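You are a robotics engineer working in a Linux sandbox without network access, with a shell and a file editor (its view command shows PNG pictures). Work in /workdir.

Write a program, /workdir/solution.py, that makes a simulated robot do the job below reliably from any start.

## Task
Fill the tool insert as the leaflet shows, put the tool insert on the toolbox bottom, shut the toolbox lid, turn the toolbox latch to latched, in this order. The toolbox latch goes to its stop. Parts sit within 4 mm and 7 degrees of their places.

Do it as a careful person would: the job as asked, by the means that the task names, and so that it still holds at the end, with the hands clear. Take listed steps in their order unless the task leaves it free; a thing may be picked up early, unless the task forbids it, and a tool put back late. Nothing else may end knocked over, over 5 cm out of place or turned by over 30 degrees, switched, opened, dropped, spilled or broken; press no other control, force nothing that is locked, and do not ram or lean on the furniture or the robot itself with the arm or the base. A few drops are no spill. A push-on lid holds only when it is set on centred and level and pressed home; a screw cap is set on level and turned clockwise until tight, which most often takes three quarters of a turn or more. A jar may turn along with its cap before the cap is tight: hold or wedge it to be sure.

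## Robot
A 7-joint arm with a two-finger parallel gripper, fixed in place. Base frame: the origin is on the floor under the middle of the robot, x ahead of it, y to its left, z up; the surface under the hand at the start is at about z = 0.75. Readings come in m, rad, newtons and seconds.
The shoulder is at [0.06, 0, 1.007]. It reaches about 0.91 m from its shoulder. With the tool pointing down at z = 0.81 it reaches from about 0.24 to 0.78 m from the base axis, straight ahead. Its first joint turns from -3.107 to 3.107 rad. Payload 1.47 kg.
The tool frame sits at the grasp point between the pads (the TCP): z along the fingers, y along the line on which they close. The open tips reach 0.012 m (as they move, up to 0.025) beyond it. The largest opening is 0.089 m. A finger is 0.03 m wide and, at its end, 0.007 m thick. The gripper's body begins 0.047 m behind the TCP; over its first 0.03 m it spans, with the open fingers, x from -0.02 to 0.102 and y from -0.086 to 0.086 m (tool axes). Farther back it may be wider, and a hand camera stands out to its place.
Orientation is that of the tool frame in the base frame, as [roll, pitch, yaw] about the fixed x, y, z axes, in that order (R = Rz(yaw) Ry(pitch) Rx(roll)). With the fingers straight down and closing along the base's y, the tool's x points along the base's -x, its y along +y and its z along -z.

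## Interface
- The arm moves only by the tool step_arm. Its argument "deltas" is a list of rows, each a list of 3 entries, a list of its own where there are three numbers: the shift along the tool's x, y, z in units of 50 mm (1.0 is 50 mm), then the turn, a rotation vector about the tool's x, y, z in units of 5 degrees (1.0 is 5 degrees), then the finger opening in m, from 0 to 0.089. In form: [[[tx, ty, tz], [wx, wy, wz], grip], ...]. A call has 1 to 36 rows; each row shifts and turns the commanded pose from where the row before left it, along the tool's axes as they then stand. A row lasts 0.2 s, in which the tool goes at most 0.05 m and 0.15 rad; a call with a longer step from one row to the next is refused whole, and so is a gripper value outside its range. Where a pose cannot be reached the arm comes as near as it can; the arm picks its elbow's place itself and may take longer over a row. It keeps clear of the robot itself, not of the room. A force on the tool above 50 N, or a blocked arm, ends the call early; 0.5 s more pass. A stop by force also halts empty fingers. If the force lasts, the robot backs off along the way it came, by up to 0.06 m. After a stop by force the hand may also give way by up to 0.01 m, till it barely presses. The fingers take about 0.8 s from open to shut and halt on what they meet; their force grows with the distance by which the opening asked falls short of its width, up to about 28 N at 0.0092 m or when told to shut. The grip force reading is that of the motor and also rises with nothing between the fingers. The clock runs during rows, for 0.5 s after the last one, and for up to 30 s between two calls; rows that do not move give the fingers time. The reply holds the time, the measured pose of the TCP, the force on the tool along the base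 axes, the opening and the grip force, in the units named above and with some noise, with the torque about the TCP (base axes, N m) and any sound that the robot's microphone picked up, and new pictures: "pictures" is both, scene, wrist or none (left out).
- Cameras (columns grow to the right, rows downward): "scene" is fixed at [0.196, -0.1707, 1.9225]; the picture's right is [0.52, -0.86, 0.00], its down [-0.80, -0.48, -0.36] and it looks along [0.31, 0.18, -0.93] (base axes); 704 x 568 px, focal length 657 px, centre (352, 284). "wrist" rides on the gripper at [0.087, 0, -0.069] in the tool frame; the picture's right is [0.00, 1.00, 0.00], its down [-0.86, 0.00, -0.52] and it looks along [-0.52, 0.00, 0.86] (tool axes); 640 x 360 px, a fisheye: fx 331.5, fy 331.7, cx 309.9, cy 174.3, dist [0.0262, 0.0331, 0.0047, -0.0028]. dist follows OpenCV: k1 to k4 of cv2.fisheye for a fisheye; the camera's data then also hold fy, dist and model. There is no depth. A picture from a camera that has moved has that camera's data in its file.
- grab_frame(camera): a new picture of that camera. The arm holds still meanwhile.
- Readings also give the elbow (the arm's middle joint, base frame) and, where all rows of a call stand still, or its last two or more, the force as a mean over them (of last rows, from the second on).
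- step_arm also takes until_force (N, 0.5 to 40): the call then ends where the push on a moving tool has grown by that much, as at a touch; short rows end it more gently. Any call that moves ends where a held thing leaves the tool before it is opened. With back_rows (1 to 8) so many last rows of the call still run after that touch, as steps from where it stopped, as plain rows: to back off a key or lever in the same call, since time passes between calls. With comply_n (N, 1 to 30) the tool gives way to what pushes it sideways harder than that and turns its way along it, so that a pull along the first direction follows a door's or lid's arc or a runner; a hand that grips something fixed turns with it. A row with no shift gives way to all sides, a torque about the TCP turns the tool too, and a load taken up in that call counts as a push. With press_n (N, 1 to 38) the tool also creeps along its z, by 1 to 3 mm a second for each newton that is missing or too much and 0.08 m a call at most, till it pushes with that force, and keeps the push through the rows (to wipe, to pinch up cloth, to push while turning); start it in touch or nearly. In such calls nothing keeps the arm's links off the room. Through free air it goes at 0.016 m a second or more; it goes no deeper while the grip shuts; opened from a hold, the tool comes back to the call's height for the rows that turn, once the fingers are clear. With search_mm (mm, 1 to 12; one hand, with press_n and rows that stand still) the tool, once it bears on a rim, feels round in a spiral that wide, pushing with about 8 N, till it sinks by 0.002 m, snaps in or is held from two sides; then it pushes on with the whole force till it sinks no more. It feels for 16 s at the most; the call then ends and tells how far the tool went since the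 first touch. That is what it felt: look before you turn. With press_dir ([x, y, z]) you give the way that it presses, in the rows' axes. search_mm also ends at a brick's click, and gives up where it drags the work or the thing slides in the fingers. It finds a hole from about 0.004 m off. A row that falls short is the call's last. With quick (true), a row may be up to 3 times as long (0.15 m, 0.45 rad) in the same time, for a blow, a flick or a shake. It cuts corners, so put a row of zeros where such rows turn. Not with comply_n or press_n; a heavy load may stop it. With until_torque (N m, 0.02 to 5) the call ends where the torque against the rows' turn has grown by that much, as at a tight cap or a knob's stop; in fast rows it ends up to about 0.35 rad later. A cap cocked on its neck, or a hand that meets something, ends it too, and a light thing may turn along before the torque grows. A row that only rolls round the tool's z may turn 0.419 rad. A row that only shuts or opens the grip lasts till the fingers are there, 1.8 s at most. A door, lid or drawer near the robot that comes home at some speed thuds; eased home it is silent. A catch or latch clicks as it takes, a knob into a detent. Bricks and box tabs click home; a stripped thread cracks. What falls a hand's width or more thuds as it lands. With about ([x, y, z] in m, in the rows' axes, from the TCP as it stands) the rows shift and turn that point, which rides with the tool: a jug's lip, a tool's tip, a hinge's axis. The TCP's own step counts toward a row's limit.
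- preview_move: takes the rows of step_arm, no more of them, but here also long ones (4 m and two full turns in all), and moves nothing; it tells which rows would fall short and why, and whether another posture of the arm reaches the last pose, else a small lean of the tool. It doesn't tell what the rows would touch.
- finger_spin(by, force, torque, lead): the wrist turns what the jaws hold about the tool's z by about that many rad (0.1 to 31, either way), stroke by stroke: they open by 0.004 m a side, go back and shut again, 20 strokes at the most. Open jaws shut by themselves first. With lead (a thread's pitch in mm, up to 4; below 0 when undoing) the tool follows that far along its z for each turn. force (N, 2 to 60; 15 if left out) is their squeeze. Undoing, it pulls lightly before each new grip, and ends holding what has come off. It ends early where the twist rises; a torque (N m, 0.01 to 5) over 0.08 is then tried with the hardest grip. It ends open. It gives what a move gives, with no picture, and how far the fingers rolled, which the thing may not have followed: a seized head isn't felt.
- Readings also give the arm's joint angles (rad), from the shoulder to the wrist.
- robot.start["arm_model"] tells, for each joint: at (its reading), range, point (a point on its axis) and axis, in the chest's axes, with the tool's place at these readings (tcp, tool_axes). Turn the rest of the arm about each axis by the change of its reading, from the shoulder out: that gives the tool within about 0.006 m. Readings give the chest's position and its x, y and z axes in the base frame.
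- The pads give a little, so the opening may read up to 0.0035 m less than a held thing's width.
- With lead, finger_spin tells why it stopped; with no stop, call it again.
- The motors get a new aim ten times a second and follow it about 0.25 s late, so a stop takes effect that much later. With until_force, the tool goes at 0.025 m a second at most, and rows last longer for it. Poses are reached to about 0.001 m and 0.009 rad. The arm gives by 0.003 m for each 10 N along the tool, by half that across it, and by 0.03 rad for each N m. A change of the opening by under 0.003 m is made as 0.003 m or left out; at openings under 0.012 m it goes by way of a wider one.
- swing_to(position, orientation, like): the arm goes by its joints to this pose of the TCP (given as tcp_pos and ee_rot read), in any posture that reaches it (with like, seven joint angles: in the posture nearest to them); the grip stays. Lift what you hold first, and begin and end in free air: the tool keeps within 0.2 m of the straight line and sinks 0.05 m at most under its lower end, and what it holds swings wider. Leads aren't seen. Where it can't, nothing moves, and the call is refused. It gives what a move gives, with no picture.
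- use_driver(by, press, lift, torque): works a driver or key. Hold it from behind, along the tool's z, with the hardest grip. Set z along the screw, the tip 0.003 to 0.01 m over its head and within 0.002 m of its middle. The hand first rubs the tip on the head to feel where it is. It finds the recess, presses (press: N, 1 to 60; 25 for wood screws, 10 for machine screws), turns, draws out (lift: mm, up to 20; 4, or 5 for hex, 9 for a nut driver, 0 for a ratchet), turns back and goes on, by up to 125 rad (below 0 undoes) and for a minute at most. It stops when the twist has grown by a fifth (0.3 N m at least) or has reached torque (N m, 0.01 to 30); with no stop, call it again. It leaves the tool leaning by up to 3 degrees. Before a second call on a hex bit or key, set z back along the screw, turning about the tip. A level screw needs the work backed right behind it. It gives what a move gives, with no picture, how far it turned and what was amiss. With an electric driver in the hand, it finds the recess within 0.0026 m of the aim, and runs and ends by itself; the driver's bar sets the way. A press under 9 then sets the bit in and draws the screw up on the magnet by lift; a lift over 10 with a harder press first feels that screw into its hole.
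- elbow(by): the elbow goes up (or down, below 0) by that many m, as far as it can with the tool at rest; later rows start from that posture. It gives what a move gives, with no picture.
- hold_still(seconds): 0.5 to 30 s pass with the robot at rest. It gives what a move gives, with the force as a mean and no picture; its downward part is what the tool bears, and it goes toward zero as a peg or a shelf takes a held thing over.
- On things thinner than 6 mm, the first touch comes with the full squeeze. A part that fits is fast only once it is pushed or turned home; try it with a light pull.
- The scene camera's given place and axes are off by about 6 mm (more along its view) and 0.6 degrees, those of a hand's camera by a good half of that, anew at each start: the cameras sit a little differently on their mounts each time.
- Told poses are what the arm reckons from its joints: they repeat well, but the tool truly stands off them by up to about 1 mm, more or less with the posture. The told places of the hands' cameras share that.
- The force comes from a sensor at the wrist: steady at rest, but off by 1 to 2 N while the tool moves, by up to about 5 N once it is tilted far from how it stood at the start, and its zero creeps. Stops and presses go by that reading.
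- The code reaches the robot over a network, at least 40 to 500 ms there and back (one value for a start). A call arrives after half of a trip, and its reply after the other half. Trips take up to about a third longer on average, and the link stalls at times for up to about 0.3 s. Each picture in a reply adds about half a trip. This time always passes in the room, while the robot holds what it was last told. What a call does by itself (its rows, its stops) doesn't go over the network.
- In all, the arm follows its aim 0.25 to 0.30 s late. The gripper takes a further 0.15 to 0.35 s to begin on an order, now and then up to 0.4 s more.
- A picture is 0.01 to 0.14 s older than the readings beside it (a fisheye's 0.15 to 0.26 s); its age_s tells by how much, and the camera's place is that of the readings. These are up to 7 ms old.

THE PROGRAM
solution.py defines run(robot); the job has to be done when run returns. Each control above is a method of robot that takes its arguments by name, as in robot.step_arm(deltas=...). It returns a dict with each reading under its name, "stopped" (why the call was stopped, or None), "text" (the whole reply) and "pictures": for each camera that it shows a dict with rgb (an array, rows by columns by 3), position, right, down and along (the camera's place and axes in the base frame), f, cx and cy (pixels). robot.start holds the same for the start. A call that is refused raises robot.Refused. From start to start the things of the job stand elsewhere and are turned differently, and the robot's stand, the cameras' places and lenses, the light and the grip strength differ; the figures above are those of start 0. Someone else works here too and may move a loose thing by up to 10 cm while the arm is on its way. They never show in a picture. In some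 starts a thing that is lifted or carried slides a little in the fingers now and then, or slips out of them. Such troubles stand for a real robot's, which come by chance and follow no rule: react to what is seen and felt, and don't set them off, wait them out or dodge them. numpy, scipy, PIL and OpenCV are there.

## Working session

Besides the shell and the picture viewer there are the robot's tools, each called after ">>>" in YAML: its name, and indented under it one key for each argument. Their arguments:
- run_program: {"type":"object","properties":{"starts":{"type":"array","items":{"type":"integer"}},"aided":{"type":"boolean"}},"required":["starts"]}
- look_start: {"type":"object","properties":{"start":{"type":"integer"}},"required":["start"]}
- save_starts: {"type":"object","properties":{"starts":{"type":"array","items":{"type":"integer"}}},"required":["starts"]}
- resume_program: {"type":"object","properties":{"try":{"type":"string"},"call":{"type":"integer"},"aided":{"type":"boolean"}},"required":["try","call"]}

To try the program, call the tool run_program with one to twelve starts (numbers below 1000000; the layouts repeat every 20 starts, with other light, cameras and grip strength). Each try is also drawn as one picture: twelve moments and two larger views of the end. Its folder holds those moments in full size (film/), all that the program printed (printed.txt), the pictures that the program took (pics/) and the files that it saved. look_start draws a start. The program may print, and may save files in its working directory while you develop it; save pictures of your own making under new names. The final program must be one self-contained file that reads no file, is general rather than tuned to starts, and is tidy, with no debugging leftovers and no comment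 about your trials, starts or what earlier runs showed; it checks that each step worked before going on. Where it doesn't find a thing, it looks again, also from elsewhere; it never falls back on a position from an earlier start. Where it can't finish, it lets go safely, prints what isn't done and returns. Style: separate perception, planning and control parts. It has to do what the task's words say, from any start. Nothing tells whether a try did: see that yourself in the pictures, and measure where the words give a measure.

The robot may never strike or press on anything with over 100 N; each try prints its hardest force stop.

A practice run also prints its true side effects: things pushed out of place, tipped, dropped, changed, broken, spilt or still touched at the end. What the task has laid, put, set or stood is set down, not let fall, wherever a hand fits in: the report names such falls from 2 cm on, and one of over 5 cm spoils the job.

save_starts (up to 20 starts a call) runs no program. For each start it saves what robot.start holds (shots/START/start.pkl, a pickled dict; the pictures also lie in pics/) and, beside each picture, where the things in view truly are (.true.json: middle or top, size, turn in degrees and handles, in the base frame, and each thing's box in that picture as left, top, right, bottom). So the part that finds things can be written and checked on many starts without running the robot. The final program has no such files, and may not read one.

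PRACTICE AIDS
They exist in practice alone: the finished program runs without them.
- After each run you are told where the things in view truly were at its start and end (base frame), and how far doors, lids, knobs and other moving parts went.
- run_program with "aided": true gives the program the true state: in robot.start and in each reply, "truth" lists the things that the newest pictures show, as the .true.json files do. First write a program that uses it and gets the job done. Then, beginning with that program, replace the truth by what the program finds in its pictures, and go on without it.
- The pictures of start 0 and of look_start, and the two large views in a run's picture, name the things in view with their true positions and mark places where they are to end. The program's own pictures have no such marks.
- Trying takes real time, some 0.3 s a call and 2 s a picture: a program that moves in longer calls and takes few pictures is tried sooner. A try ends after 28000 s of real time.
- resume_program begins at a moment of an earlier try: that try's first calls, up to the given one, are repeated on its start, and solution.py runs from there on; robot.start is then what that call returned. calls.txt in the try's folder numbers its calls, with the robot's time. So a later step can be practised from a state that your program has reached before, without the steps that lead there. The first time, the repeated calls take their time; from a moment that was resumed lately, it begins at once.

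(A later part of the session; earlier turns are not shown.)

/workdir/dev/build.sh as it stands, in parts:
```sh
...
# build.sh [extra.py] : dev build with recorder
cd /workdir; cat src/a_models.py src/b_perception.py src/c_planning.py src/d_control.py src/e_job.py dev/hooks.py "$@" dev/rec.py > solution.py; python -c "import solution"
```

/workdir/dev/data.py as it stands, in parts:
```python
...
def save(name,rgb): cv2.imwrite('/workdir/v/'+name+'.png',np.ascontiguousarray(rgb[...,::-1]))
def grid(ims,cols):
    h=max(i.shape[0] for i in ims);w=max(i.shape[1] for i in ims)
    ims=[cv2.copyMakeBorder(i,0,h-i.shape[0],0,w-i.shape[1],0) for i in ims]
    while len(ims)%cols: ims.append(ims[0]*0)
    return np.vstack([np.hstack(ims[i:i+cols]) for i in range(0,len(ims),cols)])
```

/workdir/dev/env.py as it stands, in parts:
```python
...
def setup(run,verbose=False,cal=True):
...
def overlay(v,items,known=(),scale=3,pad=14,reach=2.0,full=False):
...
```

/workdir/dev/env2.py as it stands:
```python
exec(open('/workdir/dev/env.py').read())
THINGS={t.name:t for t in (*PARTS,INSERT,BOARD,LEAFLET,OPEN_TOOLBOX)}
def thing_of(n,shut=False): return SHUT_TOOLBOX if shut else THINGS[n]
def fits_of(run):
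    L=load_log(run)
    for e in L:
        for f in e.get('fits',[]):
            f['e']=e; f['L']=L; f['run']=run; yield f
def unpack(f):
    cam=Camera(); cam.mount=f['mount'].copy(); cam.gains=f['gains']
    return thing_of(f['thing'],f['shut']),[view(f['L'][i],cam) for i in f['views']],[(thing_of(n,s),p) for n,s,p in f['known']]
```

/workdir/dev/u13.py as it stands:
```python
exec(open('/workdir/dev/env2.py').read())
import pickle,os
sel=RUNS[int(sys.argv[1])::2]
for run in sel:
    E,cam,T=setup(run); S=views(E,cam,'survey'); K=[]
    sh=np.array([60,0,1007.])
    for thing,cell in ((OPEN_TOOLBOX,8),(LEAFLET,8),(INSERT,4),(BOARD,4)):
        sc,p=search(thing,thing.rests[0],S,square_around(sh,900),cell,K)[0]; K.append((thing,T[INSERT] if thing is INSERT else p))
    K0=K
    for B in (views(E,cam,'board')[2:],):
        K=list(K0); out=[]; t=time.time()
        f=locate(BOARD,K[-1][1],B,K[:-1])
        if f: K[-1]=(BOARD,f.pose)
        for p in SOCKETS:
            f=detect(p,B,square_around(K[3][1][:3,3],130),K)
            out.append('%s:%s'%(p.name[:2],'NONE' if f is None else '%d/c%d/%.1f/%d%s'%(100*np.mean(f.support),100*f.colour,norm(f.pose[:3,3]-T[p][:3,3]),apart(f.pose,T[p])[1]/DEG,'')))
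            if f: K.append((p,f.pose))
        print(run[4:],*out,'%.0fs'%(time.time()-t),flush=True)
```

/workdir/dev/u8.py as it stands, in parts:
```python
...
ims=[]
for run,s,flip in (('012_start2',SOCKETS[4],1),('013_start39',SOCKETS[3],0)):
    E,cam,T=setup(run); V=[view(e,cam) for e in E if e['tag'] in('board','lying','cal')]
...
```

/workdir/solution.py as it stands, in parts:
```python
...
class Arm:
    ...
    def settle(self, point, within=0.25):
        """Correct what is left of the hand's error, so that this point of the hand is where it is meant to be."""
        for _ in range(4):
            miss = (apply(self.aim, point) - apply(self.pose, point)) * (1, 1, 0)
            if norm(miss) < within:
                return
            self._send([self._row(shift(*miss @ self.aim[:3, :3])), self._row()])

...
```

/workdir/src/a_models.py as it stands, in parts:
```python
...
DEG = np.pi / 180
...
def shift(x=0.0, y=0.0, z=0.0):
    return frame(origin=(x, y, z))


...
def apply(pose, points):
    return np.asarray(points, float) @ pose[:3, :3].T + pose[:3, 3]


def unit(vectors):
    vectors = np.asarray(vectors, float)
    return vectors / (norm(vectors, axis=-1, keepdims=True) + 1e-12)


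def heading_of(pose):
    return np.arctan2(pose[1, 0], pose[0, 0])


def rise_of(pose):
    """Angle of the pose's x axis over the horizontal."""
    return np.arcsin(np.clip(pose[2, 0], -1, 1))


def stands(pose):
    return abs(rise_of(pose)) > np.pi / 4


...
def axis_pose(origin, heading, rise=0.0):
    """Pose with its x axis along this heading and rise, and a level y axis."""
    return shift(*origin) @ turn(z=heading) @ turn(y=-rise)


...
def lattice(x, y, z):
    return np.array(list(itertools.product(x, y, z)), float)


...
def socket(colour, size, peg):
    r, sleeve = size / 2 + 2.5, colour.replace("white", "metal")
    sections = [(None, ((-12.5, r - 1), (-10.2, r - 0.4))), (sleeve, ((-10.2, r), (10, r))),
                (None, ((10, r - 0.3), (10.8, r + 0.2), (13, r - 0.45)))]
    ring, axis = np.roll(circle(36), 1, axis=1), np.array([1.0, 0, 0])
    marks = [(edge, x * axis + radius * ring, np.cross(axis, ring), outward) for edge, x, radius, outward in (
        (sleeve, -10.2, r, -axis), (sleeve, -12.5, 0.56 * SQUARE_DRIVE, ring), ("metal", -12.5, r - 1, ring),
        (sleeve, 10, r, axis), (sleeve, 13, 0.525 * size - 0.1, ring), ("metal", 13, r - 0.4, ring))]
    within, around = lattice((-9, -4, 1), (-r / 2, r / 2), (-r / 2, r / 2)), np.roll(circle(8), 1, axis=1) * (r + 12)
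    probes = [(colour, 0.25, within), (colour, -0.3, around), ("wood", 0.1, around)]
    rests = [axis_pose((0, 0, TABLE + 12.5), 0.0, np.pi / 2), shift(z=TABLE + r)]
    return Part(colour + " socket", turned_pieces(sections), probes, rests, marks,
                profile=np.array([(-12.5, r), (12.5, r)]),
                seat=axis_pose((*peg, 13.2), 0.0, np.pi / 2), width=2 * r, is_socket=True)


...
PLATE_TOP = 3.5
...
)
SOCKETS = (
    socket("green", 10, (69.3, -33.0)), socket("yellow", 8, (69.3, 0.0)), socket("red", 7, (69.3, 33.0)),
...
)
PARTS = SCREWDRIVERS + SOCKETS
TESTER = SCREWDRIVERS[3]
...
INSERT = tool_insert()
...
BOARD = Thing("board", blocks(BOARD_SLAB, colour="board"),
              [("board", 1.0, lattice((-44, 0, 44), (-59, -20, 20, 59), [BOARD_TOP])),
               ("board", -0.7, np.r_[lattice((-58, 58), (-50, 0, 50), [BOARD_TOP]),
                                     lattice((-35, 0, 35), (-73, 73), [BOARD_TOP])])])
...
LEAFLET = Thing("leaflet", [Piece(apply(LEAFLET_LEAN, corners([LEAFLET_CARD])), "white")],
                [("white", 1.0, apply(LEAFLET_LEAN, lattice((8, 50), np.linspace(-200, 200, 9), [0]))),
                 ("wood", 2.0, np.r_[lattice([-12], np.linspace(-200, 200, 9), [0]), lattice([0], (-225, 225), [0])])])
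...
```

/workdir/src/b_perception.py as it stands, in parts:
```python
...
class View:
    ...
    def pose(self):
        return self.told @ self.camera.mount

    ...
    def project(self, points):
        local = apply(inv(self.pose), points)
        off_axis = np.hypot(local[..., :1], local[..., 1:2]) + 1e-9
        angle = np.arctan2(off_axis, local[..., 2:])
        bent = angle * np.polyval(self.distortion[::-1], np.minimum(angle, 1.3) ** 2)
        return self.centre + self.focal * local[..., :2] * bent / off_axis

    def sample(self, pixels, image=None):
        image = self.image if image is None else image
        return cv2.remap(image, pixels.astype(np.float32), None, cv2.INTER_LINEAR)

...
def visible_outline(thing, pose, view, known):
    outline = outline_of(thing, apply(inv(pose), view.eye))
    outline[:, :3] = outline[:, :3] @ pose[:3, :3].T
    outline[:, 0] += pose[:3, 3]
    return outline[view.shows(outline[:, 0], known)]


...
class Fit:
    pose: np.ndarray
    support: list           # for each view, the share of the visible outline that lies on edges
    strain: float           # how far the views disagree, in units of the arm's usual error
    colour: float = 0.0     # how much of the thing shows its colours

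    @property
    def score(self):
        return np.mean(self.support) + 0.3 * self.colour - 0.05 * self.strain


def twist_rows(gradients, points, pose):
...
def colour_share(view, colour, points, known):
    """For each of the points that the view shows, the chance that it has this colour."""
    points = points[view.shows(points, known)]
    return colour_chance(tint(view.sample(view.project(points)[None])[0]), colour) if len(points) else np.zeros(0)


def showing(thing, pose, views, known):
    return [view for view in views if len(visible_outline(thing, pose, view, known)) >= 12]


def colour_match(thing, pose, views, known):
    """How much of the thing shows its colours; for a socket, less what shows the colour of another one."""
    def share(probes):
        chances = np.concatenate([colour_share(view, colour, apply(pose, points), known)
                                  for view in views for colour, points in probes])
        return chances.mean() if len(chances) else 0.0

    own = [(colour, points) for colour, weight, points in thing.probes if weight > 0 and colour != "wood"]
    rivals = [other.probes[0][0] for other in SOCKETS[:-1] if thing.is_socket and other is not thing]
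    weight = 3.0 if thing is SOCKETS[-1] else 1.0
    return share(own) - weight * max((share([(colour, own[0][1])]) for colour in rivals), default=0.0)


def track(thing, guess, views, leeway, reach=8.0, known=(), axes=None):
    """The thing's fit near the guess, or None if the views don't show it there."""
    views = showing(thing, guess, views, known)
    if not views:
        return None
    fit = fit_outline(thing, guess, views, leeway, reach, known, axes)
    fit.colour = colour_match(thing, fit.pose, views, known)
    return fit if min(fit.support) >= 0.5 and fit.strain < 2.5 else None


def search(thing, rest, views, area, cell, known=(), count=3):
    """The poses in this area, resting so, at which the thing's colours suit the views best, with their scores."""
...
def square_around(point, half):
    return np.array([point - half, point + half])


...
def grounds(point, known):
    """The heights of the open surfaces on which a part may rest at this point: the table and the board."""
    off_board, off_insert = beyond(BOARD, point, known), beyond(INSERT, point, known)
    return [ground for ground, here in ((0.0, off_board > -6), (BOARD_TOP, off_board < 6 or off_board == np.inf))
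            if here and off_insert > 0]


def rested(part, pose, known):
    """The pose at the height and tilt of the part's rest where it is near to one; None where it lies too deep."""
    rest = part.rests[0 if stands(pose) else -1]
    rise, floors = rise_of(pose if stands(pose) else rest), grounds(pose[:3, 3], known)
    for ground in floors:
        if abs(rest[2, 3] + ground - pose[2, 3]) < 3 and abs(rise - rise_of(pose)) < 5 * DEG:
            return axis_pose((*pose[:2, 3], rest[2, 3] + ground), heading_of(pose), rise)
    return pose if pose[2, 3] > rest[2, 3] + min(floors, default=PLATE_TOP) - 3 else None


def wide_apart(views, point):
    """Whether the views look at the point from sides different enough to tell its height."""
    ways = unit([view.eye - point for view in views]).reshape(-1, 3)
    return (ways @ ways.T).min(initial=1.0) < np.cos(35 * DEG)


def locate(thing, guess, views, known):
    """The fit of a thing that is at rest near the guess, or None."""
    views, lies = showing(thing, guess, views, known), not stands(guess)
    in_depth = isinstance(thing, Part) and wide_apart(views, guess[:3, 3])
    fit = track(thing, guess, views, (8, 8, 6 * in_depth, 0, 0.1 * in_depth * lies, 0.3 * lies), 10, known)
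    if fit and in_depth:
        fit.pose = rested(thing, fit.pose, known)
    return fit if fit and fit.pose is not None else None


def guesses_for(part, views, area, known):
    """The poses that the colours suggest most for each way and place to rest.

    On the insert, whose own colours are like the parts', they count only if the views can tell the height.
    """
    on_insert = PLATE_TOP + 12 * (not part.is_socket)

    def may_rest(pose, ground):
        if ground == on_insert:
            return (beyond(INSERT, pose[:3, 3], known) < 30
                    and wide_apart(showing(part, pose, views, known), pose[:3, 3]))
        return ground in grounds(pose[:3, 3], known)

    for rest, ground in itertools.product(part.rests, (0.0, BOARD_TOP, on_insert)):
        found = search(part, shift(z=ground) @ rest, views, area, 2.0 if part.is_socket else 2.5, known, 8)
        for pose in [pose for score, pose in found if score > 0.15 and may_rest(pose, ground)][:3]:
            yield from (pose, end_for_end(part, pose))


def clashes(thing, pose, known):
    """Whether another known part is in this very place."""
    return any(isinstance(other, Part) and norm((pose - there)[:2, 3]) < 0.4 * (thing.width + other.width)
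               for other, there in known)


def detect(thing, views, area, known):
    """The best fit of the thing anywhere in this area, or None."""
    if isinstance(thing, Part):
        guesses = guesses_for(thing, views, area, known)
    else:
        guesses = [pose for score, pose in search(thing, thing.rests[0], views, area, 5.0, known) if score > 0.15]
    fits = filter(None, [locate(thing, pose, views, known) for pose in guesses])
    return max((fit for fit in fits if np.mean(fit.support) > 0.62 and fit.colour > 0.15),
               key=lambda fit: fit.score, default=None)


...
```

```bash
cd /workdir; python - <<'EOF'
p='src/b_perception.py'; s=open(p).read()
old=s[s.index("def colour_match("):s.index("def track(")]
new='''def colour_match(thing, pose, views, known):
    """How much of the thing shows its colours; nothing for a socket that looks more like another one."""
    def share(probes):
        chances = np.concatenate([colour_share(view, colour, apply(pose, points), known)
                                  for view in views for colour, points in probes])
        return chances.mean() if len(chances) else 0.0

    own = [(colour, points) for colour, weight, points in thing.probes if weight > 0 and colour != "wood"]
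    if not thing.is_socket:
        return share(own)
    (colour, points), = own
    rival = max(share([(other, points)]) for other in SLEEVES if other not in (colour, "white"))
    return share(own) * (rival < (0.1 if colour == "white" else share(own)))


'''
s=s.replace(old,new)
s=s.replace("fit.colour > 0.15)","fit.colour > 0.2)")
open(p,'w').write(s)
p='src/a_models.py'; s=open(p).read()
old=s[s.index("SOCKETS = ("):s.index("PARTS = SCREW")]
new='''SLEEVES = {"green": 10, "yellow": 8, "red": 7, "pink": 13, "purple": 12, "white": 11}
SOCKETS = tuple(socket(*sleeve, peg) for sleeve, peg in zip(SLEEVES.items(), itertools.product((69.3, 99.3), (-33, 0, 33))))
'''
s=s.replace(old,new)
open(p,'w').write(s)
EOF
(OMP_NUM_THREADS=1 python dev/u13.py 0 & OMP_NUM_THREADS=1 python dev/u13.py 1; wait)
cat > dev/u11.py <<'EOF'
exec(open('/workdir/dev/env2.py').read())
ims=[]
for run,p in (('012_start2',5),('013_start39',1),('013_start31',5)):
    p=SOCKETS[p]
    E,cam,T=setup(run); S=views(E,cam,'survey'); B=views(E,cam,'board')[2:]
    bo=search(BOARD,BOARD.rests[0],S,square_around(np.array([60,0,0]),900),4,[(INSERT,T[INSERT])])[0][1]; bo=locate(BOARD,bo,B,[]).pose
    le=search(LEAFLET,LEAFLET.rests[0],S,square_around(np.array([60,0,0]),900),8,[(INSERT,T[INSERT])])[0][1]
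    K=[(INSERT,T[INSERT]),(BOARD,bo),(LEAFLET,le)]+[(s,T[s]) for s in SOCKETS[:SOCKETS.index(p)]]
    G=[g for g in guesses_for(p,B,square_around(bo[:3,3],130),K) if norm(g[:3,3]-T[p][:3,3])<15 and stands(g)]
    print(run,p.name,T[p][:3,3])
    for g in G+[T[p]]:
        f=locate(p,g,B,K); print('  ',g[:3,3],round(rise_of(g)/DEG),f and (np.round(f.support,2),round(float(f.colour),2),round(f.strain,1),f.pose[:3,3]))
    ims+=[cv2.resize(overlay(v,[(p,T[p])],K,scale=5,pad=30),(450,450)) for v in B]
save('a',grid(ims,4))
EOF
python dev/u11.py
```

```text
start17 gr:88/c46/1.3/0 ye:85/c58/1.7/0 re:86/c50/1.4/0 pi:87/c33/1.2/0 pu:84/c53/1.6/0 wh:75/c63/1.0/0 9s
start2 gr:82/c57/0.7/0 ye:85/c65/1.2/0 re:83/c49/0.8/0 pi:79/c41/0.9/0 pu:NONE wh:NONE 10s
start39 gr:87/c51/1.2/0 ye:NONE re:84/c50/1.3/0 pi:NONE pu:86/c68/1.8/0 wh:67/c73/63.8/0 9s
start24 gr:80/c58/2.5/0 ye:89/c76/1.0/0 re:89/c61/1.4/0 pi:86/c55/2.1/0 pu:88/c51/1.5/0 wh:91/c76/2.1/0 12s
start23 gr:84/c41/1.2/0 ye:81/c68/1.3/0 re:86/c68/1.4/0 pi:92/c37/1.0/0 pu:90/c59/1.2/0 wh:76/c54/0.9/0 11s
start21 gr:77/c46/1.8/0 ye:80/c67/1.8/0 re:79/c58/1.4/0 pi:NONE pu:75/c59/1.2/0 wh:69/c62/1.0/0 10s
start28 gr:85/c55/0.8/0 ye:90/c59/1.1/0 re:86/c58/1.4/0 pi:83/c44/1.1/0 pu:86/c60/1.0/0 wh:80/c80/1.3/0 8s
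start27 gr:85/c49/0.9/0 ye:86/c58/1.2/0 re:90/c48/1.1/0 pi:83/c48/1.0/0 pu:87/c64/1.6/0 wh:72/c60/0.5/0 10s
start38 gr:79/c52/0.7/0 ye:85/c57/1.9/0 re:82/c51/0.8/0 pi:79/c44/29.3/0 pu:88/c59/1.4/0 wh:74/c72/1.1/0 7s
start31 gr:78/c40/1.4/0 ye:83/c63/0.9/0 re:79/c46/1.3/0 pi:81/c55/1.4/0 pu:67/c48/1.2/180 wh:69/c41/5.7/180 8s
012_start2 white socket [623.  22. 771.]
   [611.1  21.2 762.5] 90 None
   [611.1  21.2 762.5] -90 None
   [615.1  23.2 771.5] 90 None
   [615.1  23.2 771.5] -90 None
   [623.  22. 771.] 90 (array([0.79, 0.73]), 0.44, np.float64(0.6), array([621.89,  21.75, 771.  ]))
013_start39 yellow socket [692.   1. 771.]
   [691.5    6.22 771.5 ] 90 (array([0.54, 0.58]), 0.29, np.float64(0.4), array([691.21,   2.38, 771.5 ]))
   [691.5    6.22 771.5 ] -90 None
   [692.   1. 771.] 90 (array([0.56, 0.57]), 0.29, np.float64(0.5), array([691.18,   2.48, 771.  ]))
013_start31 white socket [642.  59. 771.]
   [635.93  59.62 771.5 ] 90 (array([0.73, 0.65]), 0.26, np.float64(1.2), array([642.02,  57.74, 771.5 ]))
   [635.93  59.62 771.5 ] -90 (array([0.67, 0.71]), 0.42, np.float64(1.9), array([642.91,  57.81, 776.46]))
   [642.  59. 771.] 90 (array([0.75, 0.65]), 0.27, np.float64(1.2), array([642.04,  57.73, 771.5 ]))
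```

View /workdir/v/a.png

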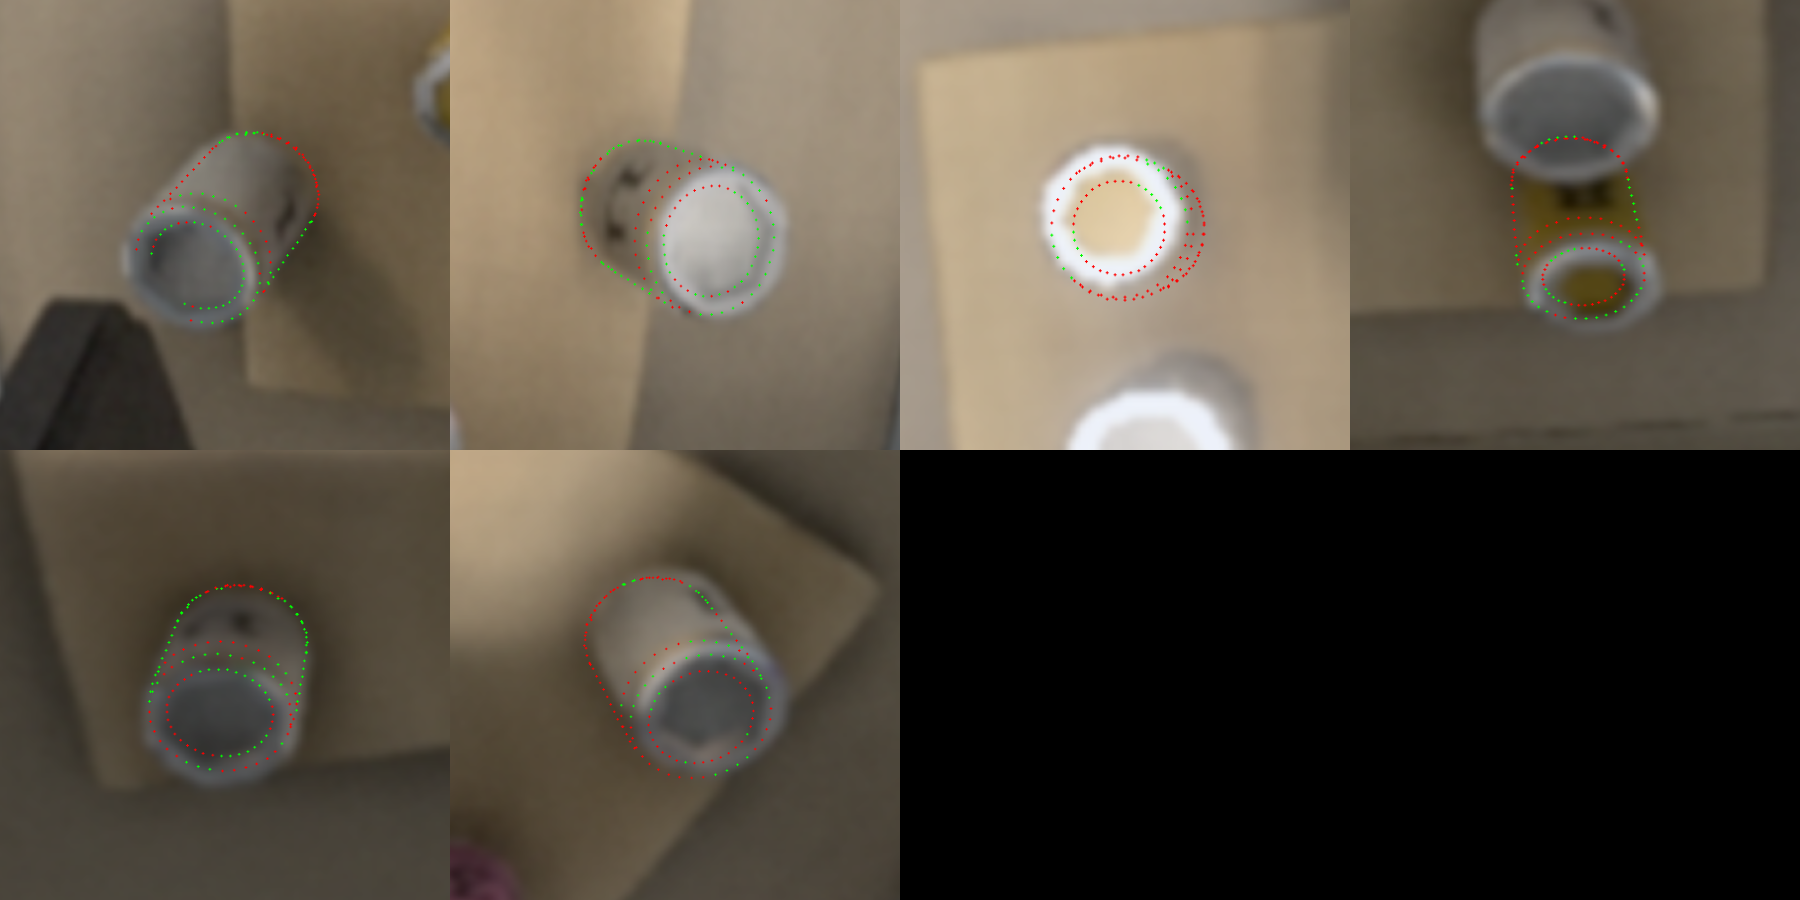

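```bash
cd /workdir; python - <<'EOF'
p='src/b_perception.py'; s=open(p).read()
old=s[s.index("def rested("):s.index("def wide_apart(")]
new='''def settle(part, fit, known):
    """Give the fit the height and tilt of the part's rest if it is near to one. Tells whether it is possible at all."""
    pose = fit.pose
    rest = part.rests[0 if stands(pose) else -1]
    rise, floors = rise_of(pose if stands(pose) else rest), grounds(pose[:3, 3], known)
    for ground in floors:
        if abs(rest[2, 3] + ground - pose[2, 3]) < 3 and abs(rise - rise_of(pose)) < 5 * DEG:
            fit.pose = axis_pose((*pose[:2, 3], rest[2, 3] + ground), heading_of(pose), rise)
            return True
    fit.aloft = True
    return pose[2, 3] > rest[2, 3] + min(floors, default=PLATE_TOP) - 3


'''
s=s.replace(old,new)
s=s.replace('''    colour: float = 0.0     # how much of the thing shows its colours

    @property
    def score(self):
        return np.mean(self.support) + 0.3 * self.colour - 0.05 * self.strain
''','''    colour: float = 0.0     # how much of the thing shows its colours
    aloft: bool = False     # whether it rests on something other than an open surface

    @property
    def score(self):
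        return np.mean(self.support) + 0.3 * self.colour - 0.05 * self.strain - 0.08 * self.aloft
''')
old=s[s.index("def locate("):s.index("def guesses_for(")]
new='''def best_aligned(thing, poses, shifts, views, known):
    """Of the poses, moved by any of the shifts, the one whose outline runs most along the views' edges."""
    scores = np.zeros((len(poses), len(shifts)))
    for (score, pose), view in itertools.product(zip(scores, poses), views):
        outline = visible_outline(thing, pose, view, known)
        if len(outline):
            along = unit(view.project(outline[:, 0] + 0.1 * outline[:, 1]) - view.project(outline[:, 0]))
            pixels = np.clip(view.project(outline[:, 0] + shifts[:, None]), 2, view.size - 3)
            across, lengthwise = (norm(view.sample(pixels + way) - view.sample(pixels - way), axis=2)
                                  for way in (along[:, ::-1] * (1, -1), along))
            score += np.tanh((across - lengthwise) / (0.15 * view.sample(pixels).mean(axis=2) + 0.01)).mean(axis=1)
    pose, offset = np.unravel_index(scores.argmax(), scores.shape)
    return shift(*shifts[offset]) @ poses[pose]


def locate(thing, guess, views, known):
    """The fit of a thing that is at rest near the guess, or None."""
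    views, lies, reach = showing(thing, guess, views, known), not stands(guess), 10
    if thing.is_socket:
        turned = [axis_pose(guess[:3, 3], heading_of(guess) + spin * DEG, rise_of(guess)) for spin in range(-30, 31, 15)]
        span = np.arange(-10, 10.1, 1.0)
        guess, reach = best_aligned(thing, turned if lies else [guess], lattice(span, span, [0]), views, known), 6
    in_depth = isinstance(thing, Part) and wide_apart(views, guess[:3, 3])
    fit = track(thing, guess, views, (8, 8, 6 * in_depth, 0, 0.1 * in_depth * lies, 0.3 * lies), reach, known)
    return fit if fit and (not in_depth or settle(thing, fit, known)) else None


'''
s=s.replace(old,new)
old=s[s.index("def clashes("):s.index("def detect(")]
s=s.replace(old,'')
open(p,'w').write(s)
p='src/a_models.py'; s=open(p).read()
s=s.replace('''    probes = [(colour, 0.25, within), (colour, -0.3, around), ("wood", 0.1, around)]''','''    probes = [(colour, 0.25, within), (colour, -0.3, around), ("wood", 0.1, around)]''')
open(p,'w').write(s)
EOF
(OMP_NUM_THREADS=1 python dev/u13.py 0 & OMP_NUM_THREADS=1 python dev/u13.py 1; wait)
```

```text
start17 gr:88/c46/1.3/0 ye:85/c58/1.7/0 re:86/c50/1.4/0 pi:86/c32/1.2/0 pu:83/c53/1.6/0 wh:75/c63/1.0/0 15s
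start2 gr:82/c57/0.7/0 ye:86/c65/1.2/0 re:84/c49/0.9/0 pi:79/c41/0.9/0 pu:72/c76/0.7/179 wh:76/c45/1.1/0 16s
start39 gr:87/c51/1.2/0 ye:NONE re:84/c50/1.3/0 pi:73/c82/1.3/0 pu:85/c68/1.8/0 wh:67/c73/63.8/0 14s
start24 gr:80/c58/2.5/0 ye:89/c75/1.1/0 re:90/c61/1.4/0 pi:87/c55/2.2/0 pu:89/c51/1.5/0 wh:91/c76/2.1/0 18s
start23 gr:85/c41/1.2/0 ye:81/c68/1.3/0 re:86/c68/1.4/0 pi:92/c37/1.1/0 pu:90/c59/1.2/0 wh:76/c54/0.9/0 20s
start21 gr:77/c46/1.8/0 ye:80/c67/1.8/0 re:79/c58/1.4/0 pi:81/c45/1.3/0 pu:76/c59/1.2/0 wh:69/c62/1.0/0 19s
start28 gr:85/c55/0.8/0 ye:90/c59/1.1/0 re:86/c58/1.4/0 pi:82/c44/1.1/0 pu:87/c60/1.0/0 wh:79/c80/1.3/0 16s
start27 gr:86/c49/0.9/0 ye:87/c58/1.2/0 re:89/c48/1.1/0 pi:83/c48/1.0/0 pu:87/c64/1.6/0 wh:72/c60/0.5/0 19s
start38 gr:79/c52/0.7/0 ye:85/c57/1.9/0 re:83/c51/0.8/0 pi:78/c44/29.3/0 pu:89/c59/1.4/0 wh:75/c72/1.0/0 16s
start31 gr:78/c40/1.4/0 ye:83/c63/0.9/0 re:80/c46/1.3/0 pi:82/c55/1.4/0 pu:77/c66/1.0/0 wh:69/c26/1.4/0 17s
```

```bash
cd /workdir; cat dev/bundle.py; cat dev/truthlib.py; ls runs; grep -v '^   #' runs/015_start6/p.txt | tail -32; cat dev/rec.py; cat dev/data.py
```

```text
from env import *
from scipy.spatial import cKDTree
def bundle(make,P,free,data,leeway,iters=3,reach=(4,3,2.5),prior=1.5):
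    """data: list of dict(pose, anchor, views, known)"""
    P=dict(P); P0=dict(P); n=len(free)
    for it in range(iters):
        th=make(P); pert=[make({**P,k:P[k]+0.3}) for k in free]; A=[];b=[]; sup=[]
        for di,d in enumerate(data):
            for v in d['views']:
                o=visible_outline(th,d['pose'],v,d.get('known',()))
                if len(o)<6: continue
                nm,off,ok=find_edges(v,o,reach[min(it,len(reach)-1)]); sup.append(np.mean(ok&(abs(off)<1.2))); o=o[ok]; nm=nm[ok]; pts=o[:,0]; u=v.project(pts)
                if len(o)<3: continue
                g=np.einsum('anp,np->na',v.project(pts+0.1*np.eye(3)[:,None])-u,nm)/0.1
                R=np.zeros((len(o),n+6*len(data))); R[:,n+6*di:n+6*di+6]=twist_rows(g,pts,d['pose'])
                for k,t in enumerate(pert):
                    o2=visible_outline(t,d['pose'],v,d.get('known',())); u2=v.project(o2[:,0]); dist,ix=cKDTree(np.c_[u2,3*o2[:,2]@d['pose'][:3,:3]*2]).query(np.c_[u,3*o[:,2]@d['pose'][:3,:3]*2])
                    t2=unit(v.project(o2[ix,0]+.1*o2[ix,1])-u2[ix]); n2=unit(nm-t2*(t2*nm).sum(1)[:,None])
                    c=((u2[ix]-u)*n2).sum(1)/0.3; R[:,k]=np.where(abs(c)<1.3*norm(g,axis=1)+.1,c,0)
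                A.append(R); b.append(off[ok])
        A=np.vstack(A); b=np.concatenate(b)
        W=np.r_[np.full(n,1/prior**2),np.tile(1/np.maximum(leeway,1e-6)**2,len(data))]*25
        cur=np.concatenate([[P[k]-P0[k] for k in free]]+[np.r_[(inv(d['anchor'])@d['pose'])[:3,3],turn_vector(inv(d['anchor'])@d['pose'])] for d in data])
        cur[:n]*=0.2
        x=np.zeros(A.shape[1])
        for s in (2,1.5,1,.7,.5,.5):
            w=1/(1+((b-A@x)/s)**2); x=np.linalg.solve(A.T*w@A+np.diag(W),A.T@(w*b)-W*cur)
        for k,dx in zip(free,x): P[k]=round(float(P[k]+dx),2)
        for di,d in enumerate(data): s=x[n+6*di:n+6*di+6]; d['pose']=d['pose']@shift(*s[:3])@turn(*s[3:])
        print(it,'support %.2f'%np.mean(sup),{k:P[k] for k in free},flush=True)
    return P
if __name__=='__main__':
    data=[]
    for r in RUNS:
        E,cam,T=setup(r); V=views(E,cam,'box')+views(E,cam,'survey')[:1]
        data.append(dict(anchor=T[OPEN_TOOLBOX],pose=fit_outline(OPEN_TOOLBOX,T[OPEN_TOOLBOX],V,(3,3,.1,0,0,.02),6).pose,views=V))
    P=bundle(lambda P:toolbox(LID_OPEN,P),toolbox.__defaults__[0],'rx ry rr lx ly lr fx0 fx1 fy tab tabw'.split(),data,(1,1,.3,0,0,.008),4)
    th=toolbox(LID_OPEN,P)
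    for d in data: print(err(d['pose'],d['anchor']).round(1),[ (err(f.pose,d['pose'])[[0,1,3]].round(1).tolist(),round(float(f.support[0]),2)) for f in (fit_outline(th,d['anchor']@shift(4,4),[v],(20,20,.1,0,0,.3),8) for v in d['views'])])
    save('a',grid([overlay(v,[(th,d['pose'])],scale=1.5,full=True) for d in (data[0],data[7]) for v in d['views'][0:3:2]],2))
NAMES={p:(p.name.replace(' socket',' wrench socket') if p.is_socket else p.name.replace('mains tester','mains tester screwdriver')) for p in PARTS}
def true_part(p,t):
    c=1000*np.array(t['centre'])
    if p.is_socket:
        if t['tilt']<30: return axis_pose(c,0,np.pi/2)
        return axis_pose(c,(t['yaw']+90)*DEG,0)
    return axis_pose(c,t['yaw']*DEG,-t['tilt']*DEG)
def true_poses(T):
    D={}
    if 'tool insert' in T:
        t=T['tool insert']; D[INSERT]=axis_pose((1000*t['centre'][0],1000*t['centre'][1],753.5),t['yaw']*DEG)
    if 'toolbox bottom' in T:
        t=T['toolbox bottom']; D[OPEN_TOOLBOX]=axis_pose((1000*t['top'][0],1000*t['top'][1],750),(t['yaw']+90)*DEG)
    for p,n in NAMES.items():
        if n in T: D[p]=true_part(p,T[n])
    return D
002_start10
003_start10
004_start9
005_start9
006_start9
007_start9
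008_start9
009_start9
010_start9
011_start9
012_start17
012_start2
013_start21
013_start23
013_start24
013_start27
013_start28
013_start31
013_start38
013_start39
014_start0
014_start6
015_start0
015_start6
  fit measure toolbox ok sup [89 94] col 0.76 d [ 0.1  0.   0.  -0.  -0.   0. ]
== find tool insert @344 
  fit sight tool inser ok sup [90] col 0.62 d [-0.2  0.2  0.   0.   0.   0.2]
  fit measure tool inser ok sup [91 87] col 0.54 d [ 0.1 -0.1  0.   0.   0.  -0.1]
== take tool insert  @348 
  fit keep_up_with tool inser ok sup [83] col 0.74 d [-0.1  0.   0.   0.  -0.   0.2]
  fit keep_up_with tool inser ok sup [74] col 0.63 d [-0.2 -0.3  0.   0.  -0.  -0.1]
  fit check_hold tool inser ok sup [64] col 0.70 d [-0.1  0.8 -0.  -0.1  0.1 -0. ]
== put  @357 tool insert
  fit check_hold tool inser ok sup [81] col 0.74 d [ 1.  -1.2 -0.4  0.3  0.1  0.4]
  fit keep_up_with toolbox ok sup [89] col 1.00 d [-0.2 -0.8  0.  -0.   0.  -0.3]
  fit check_hold tool inser ok sup [81] col 0.82 d [ 0.2  0.1  0.1 -0.5  0.1 -0.1]
  fit keep_up_with toolbox ok sup [85] col 1.00 d [ 0.6  0.1  0.  -0.   0.   0. ]
  fit keep_up_with toolbox ok sup [90] col 0.48 d [-0.5 -0.3  0.  -0.   0.   0. ]
  fit keep_up_with tool inser ok sup [78] col 0.80 d [-0.3  0.2 -0.  -0.  -0.   0. ]
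== shut_lid  @372 
== find toolbox @372 
  fit sight toolbox ok sup [83] col 0.71 d [-0.   1.1 -0.  -0.  -0.   0.2]
  fit measure toolbox ok sup [83 85] col 0.60 d [ 0.1 -0.1 -0.  -0.  -0.   0. ]
   preview {'stopped': None, 'every row is in reach': '', 'truth': [{'name': 'tool insert', 'centre': [0.568, 0.333, 0.785], 'size': [0.228, 0.101, 0.064], 'yaw': 117.0, 'tilt': 0, 'foot_top_z': [0.753, 0.817], 'handles': [[0.544, 0.38, 0.808]]}, {'name': 'big cross-head screwdriver', 'centre': [0.611, 0.322, 0.773], 'size': [0.159, 0.028, 0.024], 'yaw': 117.0, 'tilt': 0, 'foot_top_z': [0.761, 0.785]}, {'name': 'mains tester screwdriver', 'centre': [0.58, 0.316, 0.772], 'size': [0.137, 0.015, 0.013], 'yaw': -63.0, 'tilt': 0, 'foot_top_z': [0.766, 0.779]}, {'name': 'slim flat screwdriver', 'centre': [0.571, 0.287, 0.771], 'size': [0.135, 0.012, 0.01], 'yaw': 117.0, 'tilt': 0, 'foot_top_z': [0.766, 0.777]}, {'name': 'slim cross-head screwdriver', 'centre': [0.542, 0.298, 0.771], 'size': [0.136, 0.012, 0.01], 'yaw': -63.0, 'tilt': 0, 'foot_top_z': [0.766, 0.777]}, {'name': 'red wrench socket', 'centre': [0.507, 0.38, 0.77], 'size': [0.012, 0.012, 0.025], 'yaw': 137.0, 'tilt': 0, 'foot_top_z': [0.757, 0.782]}, {'name': 'yellow wrench socket', 'centre': [0.537, 0.395, 0.77], 'size': [0.013, 0.013, 0.025], 'yaw': 52.0, 'tilt': 0, 'foot_top_z': [0.757, 0.782]}, {'name': 'green wrench socket', 'centre': [0.567, 0.409, 0.77], 'size': [0.015, 0.015, 0.025], 'yaw': -59.0, 'tilt': 0, 'foot_top_z': [0.757, 0.782]}, {'name': 'white wrench socket', 'centre': [0.494, 0.406, 0.77], 'size': [0.016, 0.016, 0.025], 'yaw': -13.0, 'tilt': 0, 'foot_top_z': [0.757, 0.782]}, {'name': 'purple wrench socket', 'centre': [0.524, 0.421, 0.77], 'size': [0.017, 0.017, 0.025], 'yaw': 22.0, 'tilt': 0, 'foot_top_z':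 [0.757, 0.782]}, {'name': 'pink wrench socket', 'centre': [0.553, 0.436, 0.77], 'size': [0.018, 0.018, 0.025], 'yaw': 0.0, 'tilt': 0, 'foot_top_z': [0.757, 0.782]}, {'name': 'toolbox bottom', 'top': [0.566, 0.331, 0.754], 'size': [0.232, 0.092], 'yaw': -63.0}, {'name': 'toolbox lid', 'centre': [0.696, 0.398, 0.897], 'handles': [[0.713, 0.407, 0.974]], 'moves': 'turns', 'axis': [-0.46, 0.89, 0.0], 'pivot': [0.642, 0.371, 0.845], 'now': 120.0, 'shut_open': [0.0, 120.0]}, {'name': 'toolbox latch', 'centre': [0.507, 0.301, 0.81], 'handles': [[0.507, 0.301, 0.801]], 'moves': 'turns', 'axis': [0.46, -0.89, 0.0], 'pivot': [0.508, 0.301, 0.828], 'now': 160.0, 'shut_open': [0.0, 160.0]}, {'name': 'toolbox tray', 'centre': [0.648, 0.378, 0.866], 'moves': 'turns', 'axis': [0.46, -0.89, 0.0], 'pivot': [0.669, 0.384, 0.881], 'now': 120.0, 'shut_open': [0.0, 120.0]}, {'name': 'right tray link', 'centre': [0.673, 0.24, 0.851], 'moves': 'turns', 'axis': [-0.46, 0.89, 0.0], 'pivot': [0.659, 0.233, 0.833], 'now': 120.0, 'shut_open': [0.0, 120.0]}], 'pictures': {}} every row is in reach
  fit keep_up_with toolbox FAIL sup [32] col 0.97 d [ 0.  -0.4 -0.  -0.   0.   0.2]
!! SETBACK the toolbox isn't where it was
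== back_off  @380 
== shut_lid  @381 
== find toolbox @381 
  fit sight toolbox ok sup [72] col 0.67 d [-0.2  0.1 -0.  -0.  -0.  -0.1]
  fit measure toolbox ok sup [77 80] col 0.60 d [ 0.3 -0.1 -0.  -0.  -0.   0. ]
   preview {'stopped': None, 'every row is in reach': '', 'truth': [{'name': 'tool insert', 'centre': [0.568, 0.333, 0.785], 'size': [0.228, 0.101, 0.064], 'yaw': 117.0, 'tilt': 0, 'foot_top_z': [0.753, 0.817], 'handles': [[0.544, 0.38, 0.808]]}, {'name': 'big cross-head screwdriver', 'centre': [0.611, 0.322, 0.773], 'size': [0.159, 0.028, 0.024], 'yaw': 117.0, 'tilt': 0, 'foot_top_z': [0.761, 0.785]}, {'name': 'mains tester screwdriver', 'centre': [0.58, 0.316, 0.772], 'size': [0.137, 0.015, 0.013], 'yaw': -63.0, 'tilt': 0, 'foot_top_z': [0.766, 0.779]}, {'name': 'slim flat screwdriver', 'centre': [0.571, 0.287, 0.771], 'size': [0.135, 0.012, 0.01], 'yaw': 117.0, 'tilt': 0, 'foot_top_z': [0.766, 0.777]}, {'name': 'slim cross-head screwdriver', 'centre': [0.542, 0.298, 0.771], 'size': [0.136, 0.012, 0.01], 'yaw': -63.0, 'tilt': 0, 'foot_top_z': [0.766, 0.777]}, {'name': 'red wrench socket', 'centre': [0.507, 0.38, 0.77], 'size': [0.012, 0.012, 0.025], 'yaw': 137.0, 'tilt': 0, 'foot_top_z': [0.757, 0.782]}, {'name': 'yellow wrench socket', 'centre': [0.537, 0.395, 0.77], 'size': [0.013, 0.013, 0.025], 'yaw': 52.0, 'tilt': 0, 'foot_top_z': [0.757, 0.782]}, {'name': 'green wrench socket', 'centre': [0.567, 0.409, 0.77], 'size': [0.015, 0.015, 0.025], 'yaw': -59.0, 'tilt': 0, 'foot_top_z': [0.757, 0.782]}, {'name': 'white wrench socket', 'centre': [0.494, 0.406, 0.77], 'size': [0.016, 0.016, 0.025], 'yaw': -13.0, 'tilt': 0, 'foot_top_z': [0.757, 0.782]}, {'name': 'purple wrench socket', 'centre': [0.524, 0.421, 0.77], 'size': [0.017, 0.017, 0.025], 'yaw': 22.0, 'tilt':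 0, 'foot_top_z': [0.757, 0.782]}, {'name': 'pink wrench socket', 'centre': [0.553, 0.436, 0.77], 'size': [0.018, 0.018, 0.025], 'yaw': 0.0, 'tilt': 0, 'foot_top_z': [0.757, 0.782]}, {'name': 'toolbox bottom', 'top': [0.566, 0.331, 0.754], 'size': [0.232, 0.092], 'yaw': -63.0}, {'name': 'toolbox lid', 'centre': [0.696, 0.398, 0.897], 'handles': [[0.713, 0.407, 0.974]], 'moves': 'turns', 'axis': [-0.46, 0.89, 0.0], 'pivot': [0.642, 0.371, 0.845], 'now': 120.0, 'shut_open': [0.0, 120.0]}, {'name': 'toolbox latch', 'centre': [0.507, 0.301, 0.81], 'handles': [[0.507, 0.301, 0.801]], 'moves': 'turns', 'axis': [0.46, -0.89, 0.0], 'pivot': [0.508, 0.301, 0.828], 'now': 160.0, 'shut_open': [0.0, 160.0]}, {'name': 'toolbox tray', 'centre': [0.648, 0.378, 0.866], 'moves': 'turns', 'axis': [0.46, -0.89, 0.0], 'pivot': [0.669, 0.384, 0.881], 'now': 120.0, 'shut_open': [0.0, 120.0]}, {'name': 'right tray link', 'centre': [0.673, 0.24, 0.851], 'moves': 'turns', 'axis': [-0.46, 0.89, 0.0], 'pivot': [0.659, 0.233, 0.833], 'now': 120.0, 'shut_open': [0.0, 120.0]}], 'pictures': {}} every row is in reach
  fit keep_up_with toolbox FAIL sup [35] col 0.97 d [-0.3 -0.5 -0.   0.   0.   0.3]
!! SETBACK the toolbox isn't where it was
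== back_off  @389 
real s 1419

# ---- dev recorder
import pickle, time, traceback
LOG=[]; TAG=['']; TRUTH={}
def dbg(*a):
    print(*a, file=open('p.txt','a'))
def tag(t): TAG[0]=t
class Recorder:
    def __init__(s, robot):
        s._r=robot; s.Refused=robot.Refused; s.start=dict(robot.start)
        if 'arm_model' not in s.start: s.start['arm_model']=ARM_MODEL
        s._keep('start',{},s.start)
    def _keep(s,name,kw,r):
        for p in (r.get('pictures') or {}).values(): p['index']=len(LOG)
        r=dict(r); pics=r.get('pictures') or {}
        if name=='preview_move': dbg('   preview',r['text'][:200].replace('\n',' | '))
        r['pictures']={c:{k:v for k,v in p.items() if k!='rgb'} for c,p in pics.items()}
        for t in r.get('truth',[]) or []: TRUTH[t['name']]=t
        LOG.append(dict(call=name,kw=kw,r=r,tag=TAG[0]))
        if 'tcp_pos' in r:
            known=('t:','tcp_pos','ee_rot','wrist_force','mean force','moment','finger_gap','grasp_force','joint','elbow','chest','joints allow')
            extra=[l for l in r['text'].split('\n') if not l.startswith(known)] if name!='start' else []
            dbg('   #%d'%(len(LOG)-1),name[:5],len(kw.get('deltas',[])),{k:v for k,v in kw.items() if k not in('deltas','position','orientation','like','pictures')} or '','t',r['t'],np.round(np.array(r['tcp_pos'])*1000,1).tolist(),'F',r.get('mean force',r['wrist_force']),'g',round(r['finger_gap']*1000,1),r['grasp_force'],'q',np.round(r['joint angles'],2).tolist(),'PIC' if pics else '',extra or '',r['stopped'] or '')
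    def __getattr__(s,name):
        f=getattr(s._r,name)
        def g(**kw):
            try: r=f(**kw)
            except s.Refused as e:
                dbg('   refused',name,str(e)[:200]); raise
            s._keep(name,kw,r); return r
        return g
ARM_MODEL={'at': [1.20515, -0.4962, -0.57125, 1.72613, -0.26948, 1.83417, -2.52235], 'range': [[-3.05433, 3.05433], [-2.02458, 2.05949], [-3.05433, 3.05433], [-0.05236, 3.15905], [-3.05433, 3.05433], [-1.65806, 3.10669], [-3.05433, 3.05433]], 'point': [[0.06, 0.0, 0.0], [0.06, 0.0, 0.0], [0.0101, -0.1303, 0.2577], [0.0505, -0.1041, 0.2787], [0.3161, 0.0597, 0.4398], [0.3161, 0.0597, 0.4398], [0.3779, 0.1038, 0.3427]], 'axis': [[0.0, 0.0, 1.0], [-0.9339, 0.3575, 0.0], [-0.1702, -0.4445, 0.8794], [-0.6156, 0.7448, 0.2574], [0.7865, 0.5604, 0.2597], [-0.5804, 0.8144, 0.0003], [-0.0008, -0.0002, -1.0]], 'tcp': [0.3778, 0.1038, 0.1929], 'tool_axes': [[-1.0, 0.0001, 0.0008], [0.0001, 1.0, -0.0002], [-0.0008, -0.0002, -1.0]]}
_run=run
def run(robot):
    t0=time.time()
    try: _run(Recorder(robot))
    except Exception:
        dbg(traceback.format_exc()); raise
    finally:
        pickle.dump(LOG,open('log.pkl','wb')); dbg('real s',round(time.time()-t0))
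import pickle,glob,os,cv2,numpy as np
def load_log(run):
    d='/workdir/runs/'+run; L=pickle.load(open(d+'/log.pkl','rb'))
    n=sum('wrist' in e['r']['pictures'] for e in L)
    files=sorted(glob.glob(d+'/pics/*_wrist.png'),key=lambda f:int(os.path.basename(f).split('_')[0]))
    files=files[len(files)-n:]; k=0; T={}
    for i,e in enumerate(L):
        e['i']=i
        for t in e['r'].get('truth',[]) or []: T[t['name']]=t
        e['truth']=dict(T)
        if 'wrist' in e['r']['pictures']: e['file']=files[k]; k+=1
    return L
def pic(e):
    p=dict(e['r']['pictures']['wrist']); p['rgb']=cv2.imread(e['file'])[...,::-1].copy(); return p
def gam(im,g=0.7):
    f=im.astype(np.float32); f/=np.percentile(f,99.5); return (255*np.clip(f,0,1)**g).astype(np.uint8)
def save(name,rgb): cv2.imwrite('/workdir/v/'+name+'.png',np.ascontiguousarray(rgb[...,::-1]))
def grid(ims,cols):
    h=max(i.shape[0] for i in ims);w=max(i.shape[1] for i in ims)
    ims=[cv2.copyMakeBorder(i,0,h-i.shape[0],0,w-i.shape[1],0) for i in ims]
    while len(ims)%cols: ims.append(ims[0]*0)
    return np.vstack([np.hstack(ims[i:i+cols]) for i in range(0,len(ims),cols)])
```

```bash
cd /workdir; cat > dev/l1.py <<'EOF'
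exec(open('/workdir/dev/env2.py').read())
ims=[]
for run in ('015_start6','015_start0'):
    F=[f for f in fits_of(run) if f['thing']=='toolbox']
    print(run,[(f['e']['i'],f['who'][:4],f['views']) for f in F][-9:])
F=[f for f in fits_of('015_start6') if f['thing']=='toolbox']
for f in (F[-1],F[-2]):
    th,V,K=unpack(f)
    ims+=[overlay(v,[(th,F[-2]['pose'])],K,scale=1.4,full=True) for v in V]
save('a',grid(ims,2))
EOF
python dev/l1.py
```

```text
015_start6 [(360, 'keep', [360]), (362, 'keep', [362]), (372, 'keep', [372]), (374, 'sigh', [374]), (376, 'meas', [374, 376]), (380, 'keep', [380]), (383, 'sigh', [383]), (385, 'meas', [383, 385]), (389, 'keep', [389])]
015_start0 []
```

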